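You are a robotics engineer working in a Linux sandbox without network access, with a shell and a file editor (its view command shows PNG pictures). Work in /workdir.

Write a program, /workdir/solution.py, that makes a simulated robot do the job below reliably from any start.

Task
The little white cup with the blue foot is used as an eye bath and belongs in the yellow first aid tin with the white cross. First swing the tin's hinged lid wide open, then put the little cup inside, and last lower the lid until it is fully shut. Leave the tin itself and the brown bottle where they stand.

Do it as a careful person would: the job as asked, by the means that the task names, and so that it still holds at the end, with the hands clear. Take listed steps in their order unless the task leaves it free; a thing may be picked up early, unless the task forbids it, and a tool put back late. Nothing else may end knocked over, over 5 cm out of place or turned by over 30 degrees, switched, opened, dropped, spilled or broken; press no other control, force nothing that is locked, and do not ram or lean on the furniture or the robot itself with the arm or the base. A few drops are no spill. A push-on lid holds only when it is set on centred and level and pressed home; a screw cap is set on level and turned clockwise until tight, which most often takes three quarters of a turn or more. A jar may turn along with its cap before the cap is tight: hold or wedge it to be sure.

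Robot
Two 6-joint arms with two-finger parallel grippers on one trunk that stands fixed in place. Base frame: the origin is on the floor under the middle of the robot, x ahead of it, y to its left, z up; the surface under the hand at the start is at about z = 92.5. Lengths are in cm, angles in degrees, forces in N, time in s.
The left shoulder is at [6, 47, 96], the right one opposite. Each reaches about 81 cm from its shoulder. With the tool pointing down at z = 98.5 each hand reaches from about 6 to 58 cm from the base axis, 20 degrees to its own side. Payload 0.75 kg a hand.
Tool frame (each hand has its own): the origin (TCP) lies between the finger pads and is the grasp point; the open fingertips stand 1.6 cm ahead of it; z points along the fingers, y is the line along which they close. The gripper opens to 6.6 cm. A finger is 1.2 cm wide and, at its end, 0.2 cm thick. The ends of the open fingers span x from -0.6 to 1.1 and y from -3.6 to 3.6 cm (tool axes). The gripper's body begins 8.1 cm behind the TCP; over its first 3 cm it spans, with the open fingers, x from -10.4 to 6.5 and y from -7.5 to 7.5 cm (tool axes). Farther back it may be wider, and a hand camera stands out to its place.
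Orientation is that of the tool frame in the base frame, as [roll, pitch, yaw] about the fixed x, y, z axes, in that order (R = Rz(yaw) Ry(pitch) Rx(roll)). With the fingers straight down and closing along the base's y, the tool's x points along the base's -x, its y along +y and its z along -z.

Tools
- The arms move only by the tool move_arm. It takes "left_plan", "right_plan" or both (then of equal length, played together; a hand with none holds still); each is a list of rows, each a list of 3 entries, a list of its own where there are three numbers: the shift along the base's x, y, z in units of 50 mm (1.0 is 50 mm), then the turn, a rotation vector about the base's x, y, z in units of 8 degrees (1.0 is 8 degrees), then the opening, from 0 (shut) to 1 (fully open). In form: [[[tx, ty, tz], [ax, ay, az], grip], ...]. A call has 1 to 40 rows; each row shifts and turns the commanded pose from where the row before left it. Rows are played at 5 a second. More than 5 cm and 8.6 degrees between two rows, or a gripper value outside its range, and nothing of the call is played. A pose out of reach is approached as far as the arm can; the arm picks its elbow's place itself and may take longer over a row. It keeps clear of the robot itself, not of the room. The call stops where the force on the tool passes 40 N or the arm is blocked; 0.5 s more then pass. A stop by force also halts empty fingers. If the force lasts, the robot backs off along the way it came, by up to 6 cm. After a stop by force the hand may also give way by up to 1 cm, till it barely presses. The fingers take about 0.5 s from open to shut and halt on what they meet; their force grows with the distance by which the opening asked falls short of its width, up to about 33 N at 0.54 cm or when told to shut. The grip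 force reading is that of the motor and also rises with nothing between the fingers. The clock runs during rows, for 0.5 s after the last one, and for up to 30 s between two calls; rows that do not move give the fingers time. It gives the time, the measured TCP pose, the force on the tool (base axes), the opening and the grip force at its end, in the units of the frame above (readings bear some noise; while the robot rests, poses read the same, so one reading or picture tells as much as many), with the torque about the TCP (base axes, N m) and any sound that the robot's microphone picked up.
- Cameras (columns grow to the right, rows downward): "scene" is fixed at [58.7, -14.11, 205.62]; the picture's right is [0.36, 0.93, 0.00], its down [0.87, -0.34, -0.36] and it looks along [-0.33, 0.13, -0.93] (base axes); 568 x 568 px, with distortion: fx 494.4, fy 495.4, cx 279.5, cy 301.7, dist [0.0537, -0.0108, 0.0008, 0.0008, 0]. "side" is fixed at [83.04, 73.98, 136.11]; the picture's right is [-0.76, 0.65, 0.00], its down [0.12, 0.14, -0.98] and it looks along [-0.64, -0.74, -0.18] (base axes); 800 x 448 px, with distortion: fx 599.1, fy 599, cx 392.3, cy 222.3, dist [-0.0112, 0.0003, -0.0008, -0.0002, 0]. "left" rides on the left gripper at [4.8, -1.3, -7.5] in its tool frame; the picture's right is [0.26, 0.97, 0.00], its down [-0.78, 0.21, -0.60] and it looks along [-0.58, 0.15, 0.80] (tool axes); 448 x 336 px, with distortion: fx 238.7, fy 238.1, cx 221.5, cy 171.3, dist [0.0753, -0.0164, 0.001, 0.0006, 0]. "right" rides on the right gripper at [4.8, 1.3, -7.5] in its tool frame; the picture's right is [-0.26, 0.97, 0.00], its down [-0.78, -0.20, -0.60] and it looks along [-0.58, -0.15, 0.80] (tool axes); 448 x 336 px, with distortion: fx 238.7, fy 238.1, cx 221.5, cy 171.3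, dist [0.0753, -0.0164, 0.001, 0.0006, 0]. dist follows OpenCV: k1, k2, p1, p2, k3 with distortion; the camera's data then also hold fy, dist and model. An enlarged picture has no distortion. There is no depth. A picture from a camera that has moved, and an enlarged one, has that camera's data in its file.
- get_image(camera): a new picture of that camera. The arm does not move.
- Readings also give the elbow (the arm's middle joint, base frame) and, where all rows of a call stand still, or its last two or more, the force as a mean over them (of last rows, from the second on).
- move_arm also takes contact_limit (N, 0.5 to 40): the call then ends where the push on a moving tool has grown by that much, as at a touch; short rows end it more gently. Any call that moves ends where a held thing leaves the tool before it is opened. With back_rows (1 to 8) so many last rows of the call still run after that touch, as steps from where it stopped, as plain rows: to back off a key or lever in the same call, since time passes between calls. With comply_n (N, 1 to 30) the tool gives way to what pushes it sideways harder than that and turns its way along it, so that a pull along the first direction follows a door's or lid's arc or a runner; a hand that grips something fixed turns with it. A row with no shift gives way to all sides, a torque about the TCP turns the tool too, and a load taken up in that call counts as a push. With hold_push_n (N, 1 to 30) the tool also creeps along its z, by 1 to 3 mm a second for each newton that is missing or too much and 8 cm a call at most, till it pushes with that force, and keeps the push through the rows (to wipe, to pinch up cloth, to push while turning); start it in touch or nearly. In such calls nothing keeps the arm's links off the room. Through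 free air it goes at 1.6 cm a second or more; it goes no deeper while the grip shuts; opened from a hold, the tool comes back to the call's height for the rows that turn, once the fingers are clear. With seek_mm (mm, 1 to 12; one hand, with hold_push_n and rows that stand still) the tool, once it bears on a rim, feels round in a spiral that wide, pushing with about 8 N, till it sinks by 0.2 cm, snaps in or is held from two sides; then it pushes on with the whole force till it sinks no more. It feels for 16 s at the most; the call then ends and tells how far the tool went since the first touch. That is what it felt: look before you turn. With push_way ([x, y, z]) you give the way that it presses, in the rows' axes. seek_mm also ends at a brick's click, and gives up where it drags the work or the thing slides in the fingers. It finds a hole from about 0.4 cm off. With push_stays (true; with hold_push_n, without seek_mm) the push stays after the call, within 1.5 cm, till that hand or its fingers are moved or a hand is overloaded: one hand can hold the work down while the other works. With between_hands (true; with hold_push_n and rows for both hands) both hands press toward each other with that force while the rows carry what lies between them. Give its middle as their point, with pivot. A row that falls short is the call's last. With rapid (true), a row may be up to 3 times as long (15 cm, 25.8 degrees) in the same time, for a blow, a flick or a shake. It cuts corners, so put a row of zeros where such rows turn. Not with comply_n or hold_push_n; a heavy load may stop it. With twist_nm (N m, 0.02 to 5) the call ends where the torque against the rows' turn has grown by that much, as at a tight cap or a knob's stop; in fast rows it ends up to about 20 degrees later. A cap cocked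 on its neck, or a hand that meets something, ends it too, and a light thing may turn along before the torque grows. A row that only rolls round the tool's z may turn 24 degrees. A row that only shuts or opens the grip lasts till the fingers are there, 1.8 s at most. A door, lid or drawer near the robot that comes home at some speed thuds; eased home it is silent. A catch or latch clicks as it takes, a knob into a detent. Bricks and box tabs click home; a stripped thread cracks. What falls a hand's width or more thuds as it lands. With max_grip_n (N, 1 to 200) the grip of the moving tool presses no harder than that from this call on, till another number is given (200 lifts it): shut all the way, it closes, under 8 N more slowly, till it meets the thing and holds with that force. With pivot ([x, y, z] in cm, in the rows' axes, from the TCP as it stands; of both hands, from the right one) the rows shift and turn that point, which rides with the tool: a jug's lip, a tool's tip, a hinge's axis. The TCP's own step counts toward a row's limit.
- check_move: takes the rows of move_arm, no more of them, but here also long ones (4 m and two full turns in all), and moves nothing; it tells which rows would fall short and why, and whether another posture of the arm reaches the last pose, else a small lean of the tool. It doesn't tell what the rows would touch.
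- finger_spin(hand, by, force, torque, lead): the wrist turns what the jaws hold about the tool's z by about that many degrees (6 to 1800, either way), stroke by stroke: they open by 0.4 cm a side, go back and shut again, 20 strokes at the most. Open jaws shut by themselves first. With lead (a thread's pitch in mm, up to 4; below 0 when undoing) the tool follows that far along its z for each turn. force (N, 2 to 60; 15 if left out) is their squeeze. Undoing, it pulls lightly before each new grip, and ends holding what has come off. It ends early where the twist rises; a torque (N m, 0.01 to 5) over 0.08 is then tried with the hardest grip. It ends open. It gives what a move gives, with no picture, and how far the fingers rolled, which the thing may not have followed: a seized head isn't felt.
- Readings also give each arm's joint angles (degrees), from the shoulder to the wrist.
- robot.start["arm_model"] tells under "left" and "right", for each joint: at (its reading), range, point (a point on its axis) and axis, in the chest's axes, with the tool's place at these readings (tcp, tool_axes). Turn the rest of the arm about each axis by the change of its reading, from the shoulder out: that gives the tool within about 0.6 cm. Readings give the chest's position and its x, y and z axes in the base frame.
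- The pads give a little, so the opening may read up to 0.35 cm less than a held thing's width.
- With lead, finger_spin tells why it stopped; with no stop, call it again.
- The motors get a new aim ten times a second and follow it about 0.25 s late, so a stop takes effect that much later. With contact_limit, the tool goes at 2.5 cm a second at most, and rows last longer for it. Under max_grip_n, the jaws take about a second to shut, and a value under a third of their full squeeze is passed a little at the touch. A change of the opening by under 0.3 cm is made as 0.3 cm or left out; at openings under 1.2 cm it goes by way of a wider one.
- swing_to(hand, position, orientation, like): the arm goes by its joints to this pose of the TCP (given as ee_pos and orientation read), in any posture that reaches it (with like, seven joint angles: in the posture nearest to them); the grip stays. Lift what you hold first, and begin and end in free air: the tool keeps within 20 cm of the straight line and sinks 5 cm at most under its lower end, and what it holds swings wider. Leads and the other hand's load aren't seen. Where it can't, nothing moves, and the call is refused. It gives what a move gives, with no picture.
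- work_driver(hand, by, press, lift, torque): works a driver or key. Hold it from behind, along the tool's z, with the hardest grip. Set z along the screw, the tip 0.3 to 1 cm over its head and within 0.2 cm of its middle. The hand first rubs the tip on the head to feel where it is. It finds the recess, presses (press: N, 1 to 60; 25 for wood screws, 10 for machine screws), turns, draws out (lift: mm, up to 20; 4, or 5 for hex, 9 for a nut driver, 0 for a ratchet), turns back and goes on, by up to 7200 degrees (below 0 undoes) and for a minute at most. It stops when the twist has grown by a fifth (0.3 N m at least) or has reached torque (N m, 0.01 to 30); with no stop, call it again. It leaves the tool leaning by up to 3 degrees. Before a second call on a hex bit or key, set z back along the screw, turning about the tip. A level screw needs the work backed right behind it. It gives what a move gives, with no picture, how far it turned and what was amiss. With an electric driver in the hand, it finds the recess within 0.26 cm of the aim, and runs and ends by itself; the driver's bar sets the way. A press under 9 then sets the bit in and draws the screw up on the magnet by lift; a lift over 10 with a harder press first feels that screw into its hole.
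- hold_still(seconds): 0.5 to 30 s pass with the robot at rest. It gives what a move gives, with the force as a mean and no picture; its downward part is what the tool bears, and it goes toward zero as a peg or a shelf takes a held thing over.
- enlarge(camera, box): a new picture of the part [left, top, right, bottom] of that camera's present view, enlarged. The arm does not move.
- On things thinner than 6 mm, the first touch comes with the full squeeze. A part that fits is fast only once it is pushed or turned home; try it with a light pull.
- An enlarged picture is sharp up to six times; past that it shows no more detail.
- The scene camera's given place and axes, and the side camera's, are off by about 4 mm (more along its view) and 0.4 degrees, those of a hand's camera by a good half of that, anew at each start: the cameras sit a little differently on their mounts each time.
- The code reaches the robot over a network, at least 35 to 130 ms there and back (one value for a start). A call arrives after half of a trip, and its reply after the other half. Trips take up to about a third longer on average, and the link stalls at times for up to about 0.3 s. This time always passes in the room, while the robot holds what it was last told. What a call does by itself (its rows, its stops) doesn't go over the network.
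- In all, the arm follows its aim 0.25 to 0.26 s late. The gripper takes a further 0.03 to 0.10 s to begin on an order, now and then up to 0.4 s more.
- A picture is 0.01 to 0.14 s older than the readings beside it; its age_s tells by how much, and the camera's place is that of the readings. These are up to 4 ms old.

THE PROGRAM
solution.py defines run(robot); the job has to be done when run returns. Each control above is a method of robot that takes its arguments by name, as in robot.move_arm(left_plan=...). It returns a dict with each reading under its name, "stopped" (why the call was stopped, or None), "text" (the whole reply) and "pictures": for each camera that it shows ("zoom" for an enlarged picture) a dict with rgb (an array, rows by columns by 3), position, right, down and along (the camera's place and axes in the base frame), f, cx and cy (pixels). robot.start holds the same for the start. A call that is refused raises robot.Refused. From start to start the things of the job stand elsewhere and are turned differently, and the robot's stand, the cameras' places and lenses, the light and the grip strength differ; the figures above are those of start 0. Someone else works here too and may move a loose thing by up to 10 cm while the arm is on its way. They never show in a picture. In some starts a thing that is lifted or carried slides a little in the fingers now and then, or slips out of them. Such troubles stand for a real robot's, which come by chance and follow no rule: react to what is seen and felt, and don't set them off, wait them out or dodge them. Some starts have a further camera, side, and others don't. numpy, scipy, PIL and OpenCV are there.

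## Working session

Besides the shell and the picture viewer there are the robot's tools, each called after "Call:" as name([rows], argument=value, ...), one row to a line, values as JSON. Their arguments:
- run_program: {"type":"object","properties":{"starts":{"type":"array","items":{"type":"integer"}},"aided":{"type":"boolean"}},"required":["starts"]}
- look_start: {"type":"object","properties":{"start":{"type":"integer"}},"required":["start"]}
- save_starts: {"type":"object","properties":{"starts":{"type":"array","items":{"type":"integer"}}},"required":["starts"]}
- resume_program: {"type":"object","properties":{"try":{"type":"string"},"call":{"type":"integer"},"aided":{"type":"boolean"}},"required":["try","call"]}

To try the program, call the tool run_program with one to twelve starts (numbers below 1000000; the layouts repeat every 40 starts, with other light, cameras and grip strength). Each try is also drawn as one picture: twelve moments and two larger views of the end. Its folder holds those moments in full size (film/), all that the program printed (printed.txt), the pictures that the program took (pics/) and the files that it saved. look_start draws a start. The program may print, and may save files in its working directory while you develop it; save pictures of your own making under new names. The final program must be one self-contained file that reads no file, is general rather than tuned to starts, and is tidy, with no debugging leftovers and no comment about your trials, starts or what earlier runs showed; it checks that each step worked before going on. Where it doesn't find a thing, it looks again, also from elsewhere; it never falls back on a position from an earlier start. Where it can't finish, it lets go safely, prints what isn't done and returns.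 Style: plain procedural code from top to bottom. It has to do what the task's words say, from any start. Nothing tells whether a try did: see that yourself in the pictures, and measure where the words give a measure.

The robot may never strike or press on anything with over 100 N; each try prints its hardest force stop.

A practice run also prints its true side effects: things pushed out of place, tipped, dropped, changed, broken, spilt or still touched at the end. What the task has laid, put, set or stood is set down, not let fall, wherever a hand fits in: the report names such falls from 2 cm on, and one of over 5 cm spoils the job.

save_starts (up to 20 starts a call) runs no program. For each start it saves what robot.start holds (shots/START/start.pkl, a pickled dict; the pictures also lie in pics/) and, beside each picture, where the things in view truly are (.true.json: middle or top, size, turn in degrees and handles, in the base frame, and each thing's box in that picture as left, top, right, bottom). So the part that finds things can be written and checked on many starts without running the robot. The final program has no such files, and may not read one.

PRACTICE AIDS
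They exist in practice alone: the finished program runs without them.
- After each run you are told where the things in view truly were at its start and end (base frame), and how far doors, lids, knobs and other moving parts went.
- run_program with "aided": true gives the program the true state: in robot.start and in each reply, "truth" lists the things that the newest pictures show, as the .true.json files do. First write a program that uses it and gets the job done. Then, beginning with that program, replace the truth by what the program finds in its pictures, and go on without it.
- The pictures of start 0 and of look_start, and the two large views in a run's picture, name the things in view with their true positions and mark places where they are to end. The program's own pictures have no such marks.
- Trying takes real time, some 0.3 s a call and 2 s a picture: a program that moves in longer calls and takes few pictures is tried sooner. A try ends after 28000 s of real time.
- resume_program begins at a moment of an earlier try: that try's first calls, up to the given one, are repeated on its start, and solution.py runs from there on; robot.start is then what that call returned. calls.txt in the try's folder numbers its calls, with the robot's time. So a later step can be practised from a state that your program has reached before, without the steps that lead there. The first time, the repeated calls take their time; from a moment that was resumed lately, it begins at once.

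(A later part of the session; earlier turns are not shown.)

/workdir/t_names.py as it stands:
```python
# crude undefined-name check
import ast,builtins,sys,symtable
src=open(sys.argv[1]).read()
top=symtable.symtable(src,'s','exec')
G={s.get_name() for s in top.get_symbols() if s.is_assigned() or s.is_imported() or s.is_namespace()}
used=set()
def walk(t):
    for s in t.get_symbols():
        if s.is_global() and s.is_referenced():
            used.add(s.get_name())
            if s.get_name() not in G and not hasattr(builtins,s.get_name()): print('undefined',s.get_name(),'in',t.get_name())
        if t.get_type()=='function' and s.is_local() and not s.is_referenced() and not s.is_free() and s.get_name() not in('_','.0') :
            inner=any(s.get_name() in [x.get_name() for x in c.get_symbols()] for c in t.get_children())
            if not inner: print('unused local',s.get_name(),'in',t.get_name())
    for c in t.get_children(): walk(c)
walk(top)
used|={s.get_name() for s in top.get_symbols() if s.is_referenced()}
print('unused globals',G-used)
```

View /workdir/runs/031_start354/film.png

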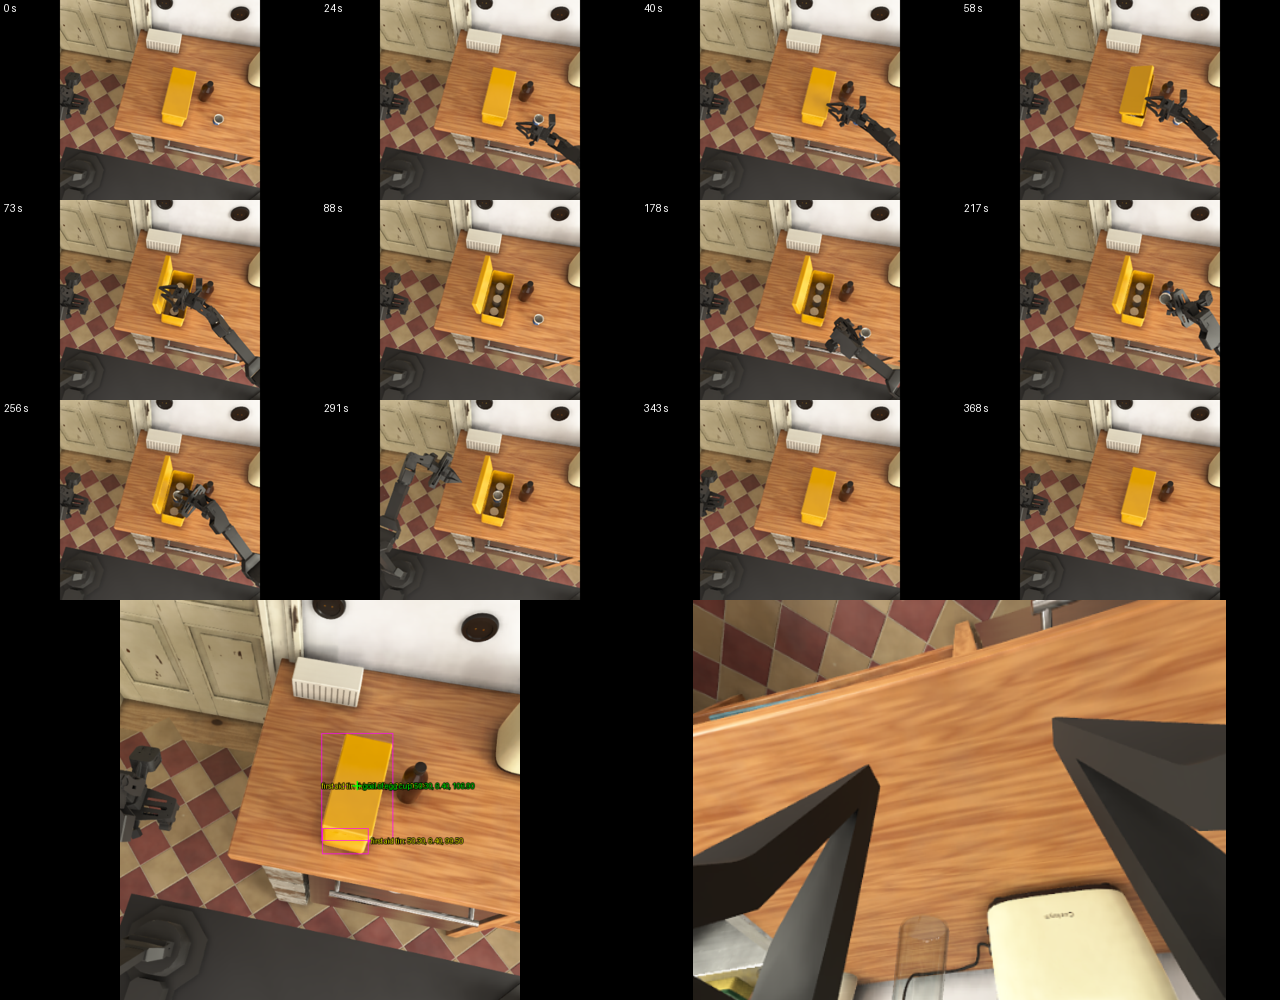

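View /workdir/runs/031_start376/film.png

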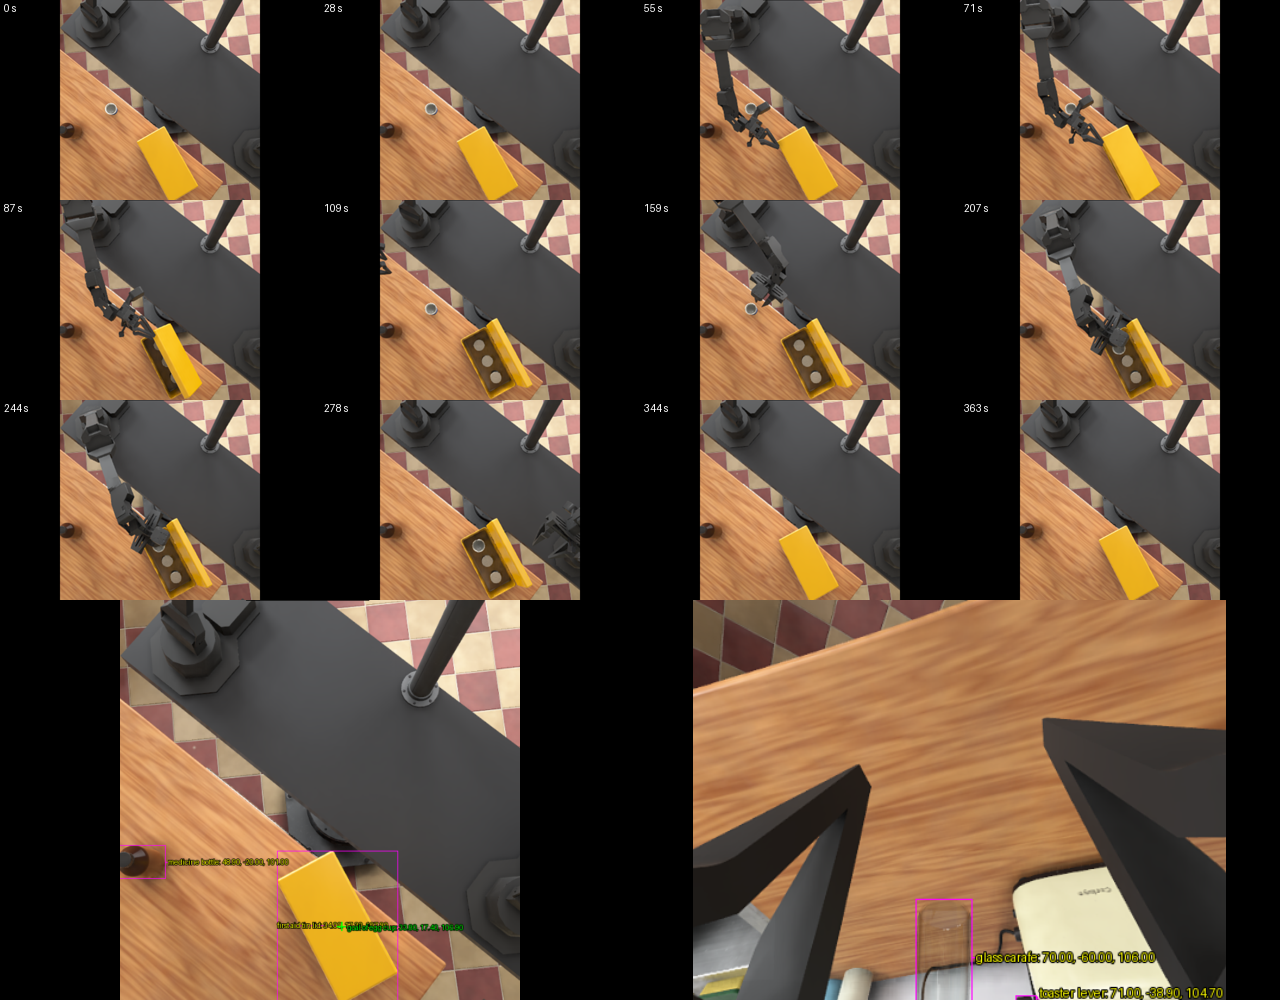

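Call:
run_program(starts=[358,359,360,361,362,363,364,365,366,367,368,369])

```text
start 358: the program ran to its end; ended at 295 s after 208 calls; force stops 0; side effects: none; picture: runs/032_start358/film.png
truly, at the start (base frame, cm): first aid tin lid middle [48.7, 2.1, 107.8], turned to -0.0 degrees (shut 0.0, open 100.0); egg cup middle [47.2, -28.0, 95.1], turned -81.0 degrees; first aid tin middle [48.8, 2.0, 99.5], turned -126.0 degrees; medicine bottle middle [62.0, -35.6, 101.0], turned -90.0 degrees
truly, at the end (base frame, cm): first aid tin lid middle [49.0, 1.8, 107.8], turned to -0.0 degrees (shut 0.0, open 100.0); egg cup middle [49.5, 1.7, 102.5], turned -15.0 degrees; first aid tin middle [49.1, 1.7, 99.5], turned -126.0 degrees; medicine bottle middle [62.0, -35.6, 101.0], turned -90.0 degrees
truly, parts that move: first aid tin lid turns from 0 (shut) to 100 (open) degrees: -0 at the start, -0 to 99.6 on the way, -0 at the end; dishwasher program dial turns from 0 (shut) to 240 (open) degrees: 0 at the start, 0 to 0 on the way, 0 at the end
The cup is in the tin and the lid is shut.

start 359: the program ran to its end; ended at 588 s after 348 calls; force stops 0; side effects: none; picture: runs/032_start359/film.png
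truly, at the start (base frame, cm): first aid tin lid middle [43.4, -0.4, 107.8], turned to -0.0 degrees (shut 0.0, open 100.0); egg cup middle [38.0, -31.5, 95.1], turned -90.0 degrees; first aid tin middle [43.3, -0.5, 99.5], turned 136.0 degrees; medicine bottle middle [52.0, -34.5, 101.0], turned -90.0 degrees; glass carafe middle [70.0, -55.0, 106.0], turned -90.0 degrees; toaster cancel button middle [68.0, -42.5, 96.1], slid to -0.0 (shut 0.0, open 0.2); toaster lever middle [71.0, -33.9, 104.7], slid to -0.0 (shut 0.0, open 7.2)
truly, at the end (base frame, cm): first aid tin lid middle [42.8, -0.8, 107.8], turned to -0.0 degrees (shut 0.0, open 100.0); egg cup middle [42.7, -1.1, 102.5], turned -125.0 degrees; first aid tin middle [42.7, -0.9, 99.5], turned 139.0 degrees; medicine bottle middle [52.0, -34.5, 101.0], turned -90.0 degrees; glass carafe middle [70.0, -55.0, 106.0], turned -90.0 degrees; toaster cancel button middle [68.0, -42.5, 96.1], slid to -0.0 (shut 0.0, open 0.2); toaster lever middle [71.0, -33.9, 104.7], slid to -0.0 (shut 0.0, open 7.2)
truly, parts that move: first aid tin lid turns from 0 (shut) to 100 (open) degrees: -0 at the start, -0 to 97 on the way, -0 at the end; toaster cancel button slides from 0 (shut) to 2 (open) mm: -0 at the start, -0 to -0 on the way, -0 at the end; toaster lever slides from 0 (shut) to 72 (open) mm: -0 at the start, -0 to -0 on the way, -0 at the end; dishwasher program dial turns from 0 (shut) to 240 (open) degrees: 0 at the start, 0 to 0 on the way, 0 at the end; dishwasher power button slides from 0 (shut) to 2 (open) mm: -0 at the start, -0 to -0 on the way, -0 at the end; toaster browning dial turns from 0 (shut) to 250 (open) degrees: 100 at the start, 100 to 100 on the way, 100 at the end
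Trouble: the cup slipped out of the fingers
The cup is in the tin and the lid is shut.

start 360: the program ran to its end; ended at 405 s after 254 calls; force stops 0; side effects: none; picture: runs/032_start360/film.png
truly, at the start (base frame, cm): first aid tin lid middle [34.3, 10.1, 107.8], turned to -0.0 degrees (shut 0.0, open 100.0); egg cup middle [51.6, -8.5, 95.1], turned 112.0 degrees; first aid tin middle [34.2, 10.1, 99.5], turned 107.0 degrees; toaster lever middle [71.0, -38.9, 104.7], slid to -0.0 (shut 0.0, open 7.2); medicine bottle middle [59.8, -20.0, 101.0], turned -90.0 degrees; glass carafe middle [70.0, -60.0, 106.0], turned -90.0 degrees
truly, at the end (base frame, cm): first aid tin lid middle [34.0, 10.0, 107.8], turned to -0.0 degrees (shut 0.0, open 100.0); egg cup middle [36.0, 3.3, 102.5], turned -102.0 degrees; first aid tin middle [33.9, 10.0, 99.5], turned 107.0 degrees; bandage roll middle [31.9, 16.7, 96.4]; bandage roll middle [33.9, 10.0, 96.4]; toaster lever middle [71.0, -38.9, 104.7], slid to -0.0 (shut 0.0, open 7.2); medicine bottle middle [59.8, -20.0, 101.0], turned -90.0 degrees; glass carafe middle [70.0, -60.0, 106.0], turned -90.0 degrees
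truly, parts that move: first aid tin lid turns from 0 (shut) to 100 (open) degrees: -0 at the start, -0 to 100 on the way, -0 at the end; toaster lever slides from 0 (shut) to 72 (open) mm: -0 at the start, -0 to -0 on the way, -0 at the end; dishwasher program dial turns from 0 (shut) to 240 (open) degrees: 0 at the start, 0 to 0 on the way, 0 at the end
The cup is in the tin and the lid is shut.

start 361: the program ran to its end; ended at 344 s after 249 calls; force stops 0; side effects: none; picture: runs/032_start361/film.png
truly, at the start (base frame, cm): first aid tin lid middle [55.6, 12.9, 107.8], turned to -0.0 degrees (shut 0.0, open 100.0); egg cup middle [48.7, -6.2, 95.1], turned 19.0 degrees; first aid tin middle [55.7, 13.0, 99.5], turned -34.0 degrees; dishwasher start button middle [35.0, -32.7, 78.6], slid to -0.0 (shut 0.0, open 0.2)
truly, at the end (base frame, cm): first aid tin lid middle [55.7, 13.1, 107.8], turned to -0.0 degrees (shut 0.0, open 100.0); egg cup middle [55.9, 13.3, 102.5], turned 71.0 degrees; first aid tin middle [55.8, 13.2, 99.5], turned -34.0 degrees; dishwasher start button middle [35.0, -32.7, 78.6], slid to -0.0 (shut 0.0, open 0.2); bandage roll middle [50.0, 17.1, 96.4]
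truly, parts that move: first aid tin lid turns from 0 (shut) to 100 (open) degrees: -0 at the start, -0 to 100 on the way, -0 at the end; dishwasher start button slides from 0 (shut) to 2 (open) mm: -0 at the start, -0 to -0 on the way, -0 at the end; dishwasher program dial turns from 0 (shut) to 240 (open) degrees: 0 at the start, 0 to 0 on the way, 0 at the end; toaster lever slides from 0 (shut) to 72 (open) mm: -0 at the start, -0 to -0 on the way, -0 at the end; kitchen light switch turns from 0 (shut) to 90 (open) degrees: 0 at the start, 0 to 0 on the way, 0 at the end
The cup is in the tin and the lid is shut.

start 362: the program ran to its end; ended at 495 s after 320 calls; force stops 0; side effects: none; picture: runs/032_start362/film.png
truly, at the start (base frame, cm): first aid tin lid middle [39.7, 14.4, 107.8], turned to -0.0 degrees (shut 0.0, open 100.0); egg cup middle [34.3, -14.9, 95.1], turned 154.0 degrees; first aid tin middle [39.6, 14.5, 99.5], turned 48.0 degrees; medicine bottle middle [54.0, -15.0, 101.0], turned -90.0 degrees
truly, at the end (base frame, cm): first aid tin lid middle [39.3, 14.6, 107.8], turned to -0.0 degrees (shut 0.0, open 100.0); egg cup middle [39.4, 15.0, 102.5], turned 26.0 degrees; first aid tin middle [39.2, 14.8, 99.5], turned 46.0 degrees; bandage roll middle [44.0, 19.8, 96.4]; bandage roll middle [39.2, 14.8, 96.4]; bandage roll middle [34.3, 9.7, 96.4]; medicine bottle middle [54.0, -15.0, 101.0], turned -90.0 degrees
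truly, parts that move: first aid tin lid turns from 0 (shut) to 100 (open) degrees: -0 at the start, -0 to 97.9 on the way, -0 at the end; dishwasher program dial turns from 0 (shut) to 240 (open) degrees: 0 at the start, 0 to 0 on the way, 0 at the end
The cup is in the tin and the lid is shut.

start 363: the program ran to its end; ended at 368 s after 221 calls; force stops 0; side effects: none; picture: runs/032_start363/film.png
truly, at the start (base frame, cm): first aid tin lid middle [37.7, 17.4, 107.8], turned to -0.0 degrees (shut 0.0, open 100.0); egg cup middle [42.2, -11.0, 95.1], turned -175.0 degrees; first aid tin middle [37.8, 17.5, 99.5], turned -61.0 degrees; glass carafe middle [70.0, -55.0, 106.0], turned -90.0 degrees; toaster cancel button middle [68.0, -42.5, 96.1], slid to -0.0 (shut 0.0, open 0.2); toaster lever middle [71.0, -33.9, 104.7], slid to -0.0 (shut 0.0, open 7.2)
truly, at the end (base frame, cm): first aid tin lid middle [37.7, 17.5, 107.8], turned to -0.0 degrees (shut 0.0, open 100.0); egg cup middle [34.3, 23.9, 102.5], turned -57.0 degrees; first aid tin middle [37.8, 17.6, 99.5], turned -61.0 degrees; bandage roll middle [34.4, 23.7, 96.4]; bandage roll middle [37.8, 17.6, 96.4]; bandage roll middle [41.2, 11.5, 96.4]; glass carafe middle [70.0, -55.0, 106.0], turned -90.0 degrees; toaster cancel button middle [68.0, -42.5, 96.1], slid to -0.0 (shut 0.0, open 0.2); toaster lever middle [71.0, -33.9, 104.7], slid to -0.0 (shut 0.0, open 7.2)
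truly, parts that move: first aid tin lid turns from 0 (shut) to 100 (open) degrees: -0 at the start, -0 to 97.7 on the way, -0 at the end; toaster cancel button slides from 0 (shut) to 2 (open) mm: -0 at the start, -0 to -0 on the way, -0 at the end; toaster lever slides from 0 (shut) to 72 (open) mm: -0 at the start, -0 to -0 on the way, -0 at the end; dishwasher program dial turns from 0 (shut) to 240 (open) degrees: 0 at the start, 0 to 0 on the way, 0 at the end; kitchen light switch turns from 0 (shut) to 90 (open) degrees: 0 at the start, 0 to 0 on the way, 0 at the end
The cup is in the tin and the lid is shut.

start 364: the program ran to its end; ended at 322 s after 229 calls; force stops 0; side effects: none; picture: runs/032_start364/film.png
truly, at the start (base frame, cm): first aid tin lid middle [41.7, 5.5, 107.8], turned to -0.0 degrees (shut 0.0, open 100.0); egg cup middle [36.6, -25.6, 95.1], turned 74.0 degrees; first aid tin middle [41.6, 5.6, 99.5], turned 31.0 degrees; medicine bottle middle [47.7, -30.0, 101.0], turned -90.0 degrees
truly, at the end (base frame, cm): first aid tin lid middle [41.2, 6.0, 107.8], turned to -0.0 degrees (shut 0.0, open 100.0); egg cup middle [41.6, 6.7, 102.5], turned -147.0 degrees; first aid tin middle [41.2, 6.2, 99.5], turned 28.0 degrees; medicine bottle middle [47.7, -30.0, 101.0], turned -90.0 degrees
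truly, parts that move: first aid tin lid turns from 0 (shut) to 100 (open) degrees: -0 at the start, -0 to 97 on the way, -0 at the end; dishwasher program dial turns from 0 (shut) to 240 (open) degrees: 0 at the start, 0 to 0 on the way, 0 at the end
The cup is in the tin and the lid is shut.

start 365: the program ran to its end; ended at 345 s after 245 calls; force stops 0; side effects: none; picture: runs/032_start365/film.png
truly, at the start (base frame, cm): first aid tin lid middle [43.2, 5.9, 107.8], turned to -0.0 degrees (shut 0.0, open 100.0); egg cup middle [30.1, -30.8, 95.1], turned -111.0 degrees; first aid tin middle [43.1, 5.9, 99.5], turned 83.0 degrees; medicine bottle middle [52.0, -29.6, 101.0], turned -90.0 degrees
truly, at the end (base frame, cm): first aid tin lid middle [43.4, 6.1, 107.8], turned to -0.0 degrees (shut 0.0, open 100.0); egg cup middle [42.7, -0.8, 102.5], turned 4.0 degrees; first aid tin middle [43.2, 6.1, 99.5], turned 84.0 degrees; medicine bottle middle [52.0, -29.6, 101.0], turned -90.0 degrees; bandage roll middle [44.0, 13.1, 96.4]
truly, parts that move: first aid tin lid turns from 0 (shut) to 100 (open) degrees: -0 at the start, -0 to 99.7 on the way, -0 at the end
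The cup is in the tin and the lid is shut.

start 366: the program ran to its end; ended at 314 s after 224 calls; force stops 0; side effects: none; picture: runs/032_start366/film.png
truly, at the start (base frame, cm): first aid tin lid middle [56.5, 22.0, 107.8], turned to -0.0 degrees (shut 0.0, open 100.0); egg cup middle [39.9, -10.6, 95.1], turned -14.0 degrees; first aid tin middle [56.4, 21.9, 99.5], turned 123.0 degrees
truly, at the end (base frame, cm): first aid tin lid middle [56.3, 21.9, 107.8], turned to -0.0 degrees (shut 0.0, open 100.0); egg cup middle [55.6, 21.2, 102.5], turned -33.0 degrees; first aid tin middle [56.1, 21.8, 99.5], turned 124.0 degrees; bandage roll middle [52.2, 27.6, 96.4]; bandage roll middle [56.1, 21.8, 96.4]
truly, parts that move: first aid tin lid turns from 0 (shut) to 100 (open) degrees: -0 at the start, -0 to 97.5 on the way, -0 at the end
The cup is in the tin and the lid is shut.

start 367: the program ran to its end; ended at 323 s after 214 calls; force stops 0; side effects: none; picture: runs/032_start367/film.png
truly, at the start (base frame, cm): first aid tin lid middle [40.7, 1.0, 107.8], turned to -0.0 degrees (shut 0.0, open 100.0); egg cup middle [37.6, -27.4, 95.1], turned -175.0 degrees; first aid tin middle [40.7, 1.1, 99.5], turned 6.0 degrees; medicine bottle middle [45.2, -25.0, 101.0], turned -90.0 degrees; toaster lever middle [71.0, -43.9, 104.7], slid to -0.0 (shut 0.0, open 7.2); toaster middle [71.0, -40.8, 101.5], turned 0.0 degrees
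truly, at the end (base frame, cm): first aid tin lid middle [40.6, 1.4, 107.8], turned to -0.0 degrees (shut 0.0, open 100.0); egg cup middle [40.8, 1.6, 102.5], turned -104.0 degrees; first aid tin middle [40.6, 1.5, 99.5], turned 4.0 degrees; medicine bottle middle [45.2, -25.0, 101.0], turned -90.0 degrees; toaster lever middle [71.0, -43.9, 104.7], slid to -0.0 (shut 0.0, open 7.2); toaster middle [71.0, -40.8, 101.5], turned 0.0 degrees
truly, parts that move: first aid tin lid turns from 0 (shut) to 100 (open) degrees: -0 at the start, -0 to 97.6 on the way, -0 at the end; toaster lever slides from 0 (shut) to 72 (open) mm: -0 at the start, -0 to -0 on the way, -0 at the end
The cup is in the tin and the lid is shut.

start 368: the program ran to its end; ended at 483 s after 294 calls; force stops 0; side effects: none; picture: runs/032_start368/film.png
truly, at the start (base frame, cm): first aid tin lid middle [52.9, 3.1, 107.8], turned to -0.0 degrees (shut 0.0, open 100.0); egg cup middle [36.7, -18.9, 95.1], turned -64.0 degrees; first aid tin middle [52.8, 3.1, 99.5], turned 85.0 degrees; medicine bottle middle [57.0, -23.3, 101.0], turned -90.0 degrees
truly, at the end (base frame, cm): first aid tin lid middle [52.3, 3.0, 107.8], turned to -0.0 degrees (shut 0.0, open 100.0); egg cup middle [51.9, -3.6, 102.5], turned -60.0 degrees; first aid tin middle [52.2, 3.0, 99.5], turned 87.0 degrees; medicine bottle middle [57.0, -23.3, 101.0], turned -90.0 degrees
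truly, parts that move: first aid tin lid turns from 0 (shut) to 100 (open) degrees: -0 at the start, -0 to 100 on the way, -0 at the end; toaster lever slides from 0 (shut) to 72 (open) mm: -0 at the start, -0 to -0 on the way, -0 at the end; kitchen light switch turns from 0 (shut) to 90 (open) degrees: 0 at the start, 0 to 0 on the way, 0 at the end
Trouble: the cup slipped out of the fingers
Trouble: the cup isn't where it was seen
The cup is in the tin and the lid is shut.

start 369: the program ran to its end; ended at 394 s after 241 calls; force stops 0; side effects: none; picture: runs/032_start369/film.png
truly, at the start (base frame, cm): first aid tin lid middle [52.2, 7.3, 107.8], turned to -0.0 degrees (shut 0.0, open 100.0); egg cup middle [40.1, -15.8, 95.1], turned -14.0 degrees; first aid tin middle [52.2, 7.4, 99.5], turned 19.0 degrees; medicine bottle middle [51.9, -15.0, 101.0], turned -90.0 degrees; dishwasher start button middle [40.0, -27.7, 78.6], slid to -0.0 (shut 0.0, open 0.2)
truly, at the end (base frame, cm): first aid tin lid middle [52.0, 7.7, 107.8], turned to -0.0 degrees (shut 0.0, open 100.0); egg cup middle [52.4, 8.8, 102.4], turned 52.0 degrees; first aid tin middle [51.9, 7.9, 99.5], turned 16.0 degrees; medicine bottle middle [51.9, -15.0, 101.0], turned -90.0 degrees; dishwasher start button middle [40.0, -27.7, 78.6], slid to -0.0 (shut 0.0, open 0.2)
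truly, parts that move: first aid tin lid turns from 0 (shut) to 100 (open) degrees: -0 at the start, -0 to 99.5 on the way, -0 at the end; dishwasher start button slides from 0 (shut) to 2 (open) mm: -0 at the start, -0 to -0 on the way, -0 at the end; dishwasher power button slides from 0 (shut) to 2 (open) mm: -0 at the start, -0 to -0 on the way, -0 at the end; dishwasher program dial turns from 0 (shut) to 240 (open) degrees: 0 at the start, 0 to 0 on the way, 0 at the end
Trouble: the cup isn't where it was seen
The cup is in the tin and the lid is shut.
```

View /workdir/runs/032_start359/film.png

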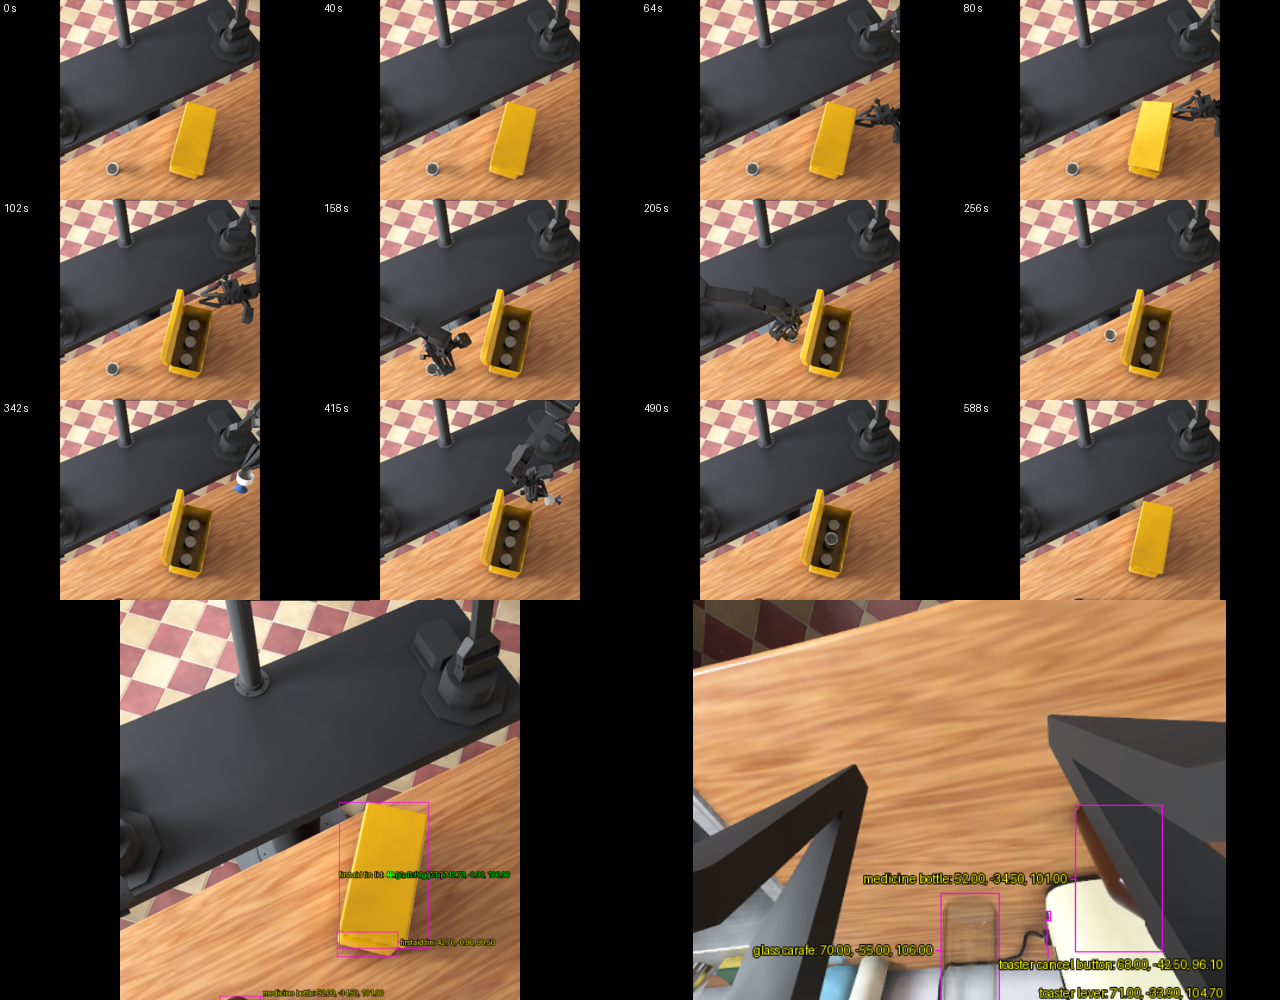

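View /workdir/runs/032_start368/film.png

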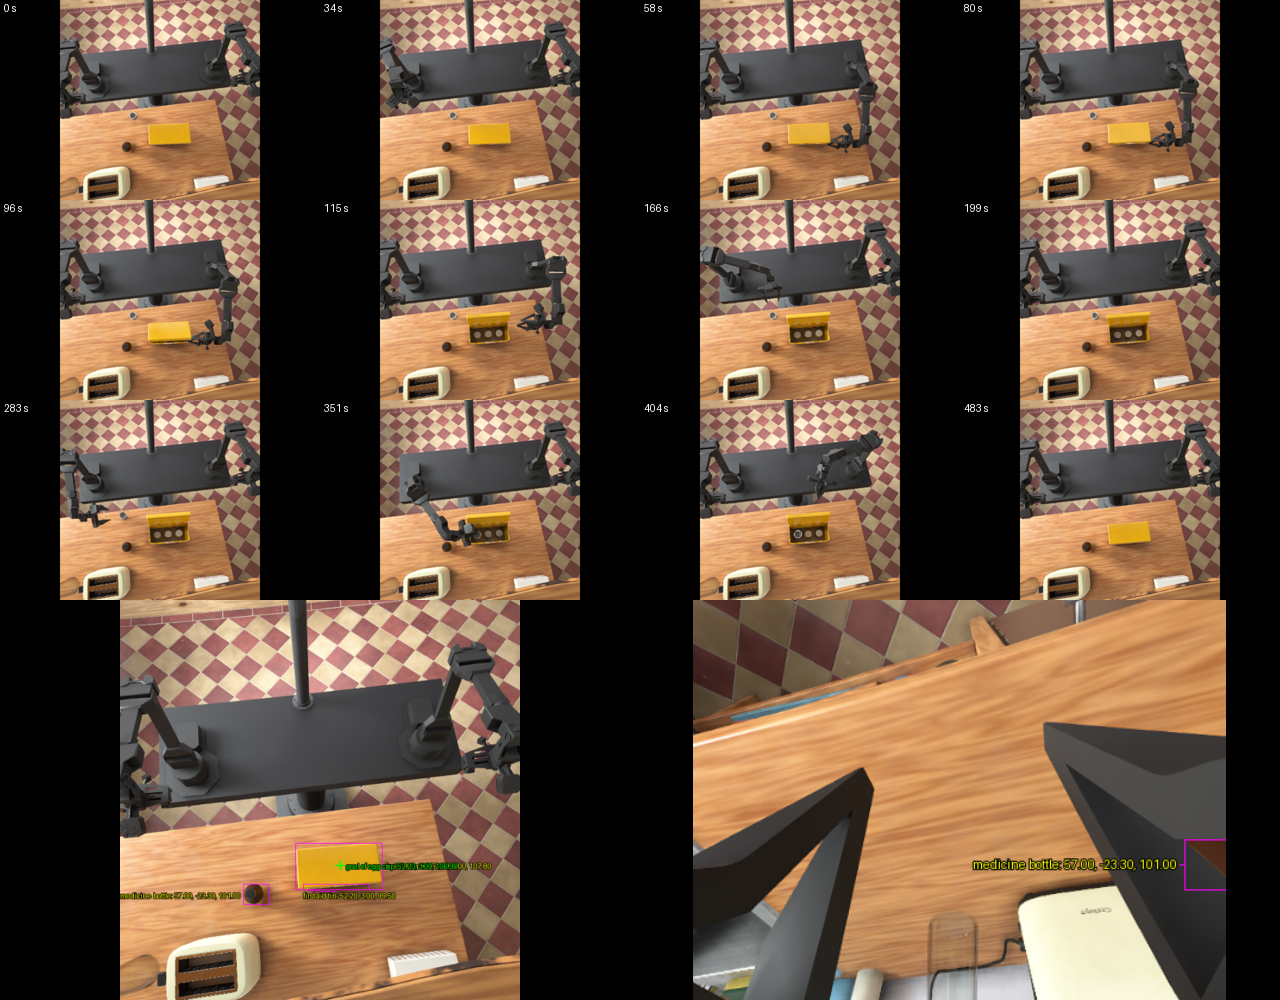

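```bash
cd /workdir; cmp solution.py runs/032_start369/solution.py && cmp solution.py runs/031_start376/solution.py && echo "identical to tested file"; grep -n -i -E "DBG|SHOW\(|truth|open\(|pickle|imwrite|start [0-9]|run [0-9]" solution.py; grep -n "^import\|^from\|print(" solution.py; grep -n "#" solution.py | grep -v -- "-----"; python3 t_names.py solution.py | grep -v "unused local"
```

```text
identical to tested file
6:import itertools
8:import cv2
9:import numpy as np
10:from scipy.linalg import block_diag
11:from scipy.spatial.transform import Rotation
1580:            print("Trouble:", trouble)
1613:    print("Not done: " + ", ".join(name for _, name in steps) if steps else "The cup is in the tin and the lid is shut.")
16:# The counter; appliances stand along its back
22:# The arms
32:# The gripper. A finger's cross sections: z, least and greatest x, inner and outer y beyond the gap.
41:# The tin, as boxes in its frame, and the bandage rolls that stand in it
51:# The cup (bowl, stem, foot) and the bottle (body, shoulder, cap), as radius and height
59:# Costs of plans: from here on the cup is handed over by way of the counter, or a plan is refused
65:# Pixels between the samples of an outline
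511:        # Besides lying on edges, the outline has to take in the deep yellow; wood in glaring light is only yellowish.
659:    # A wall shelf may hide the back of the counter from a camera that looks down from over there.
686:        # A body is either outside the tin or reaches in through its mouth; it can't be on both sides of the thin wall.
1413:        # Last held over the tin's mouth and seen nowhere else, it can only lie in the shade beside the rolls.
1508:        # With the hand's error known, less of the arm's reach has to be kept in reserve.
unused globals {'run', 'ROLL_RADIUS', 'turned_shape'}
```

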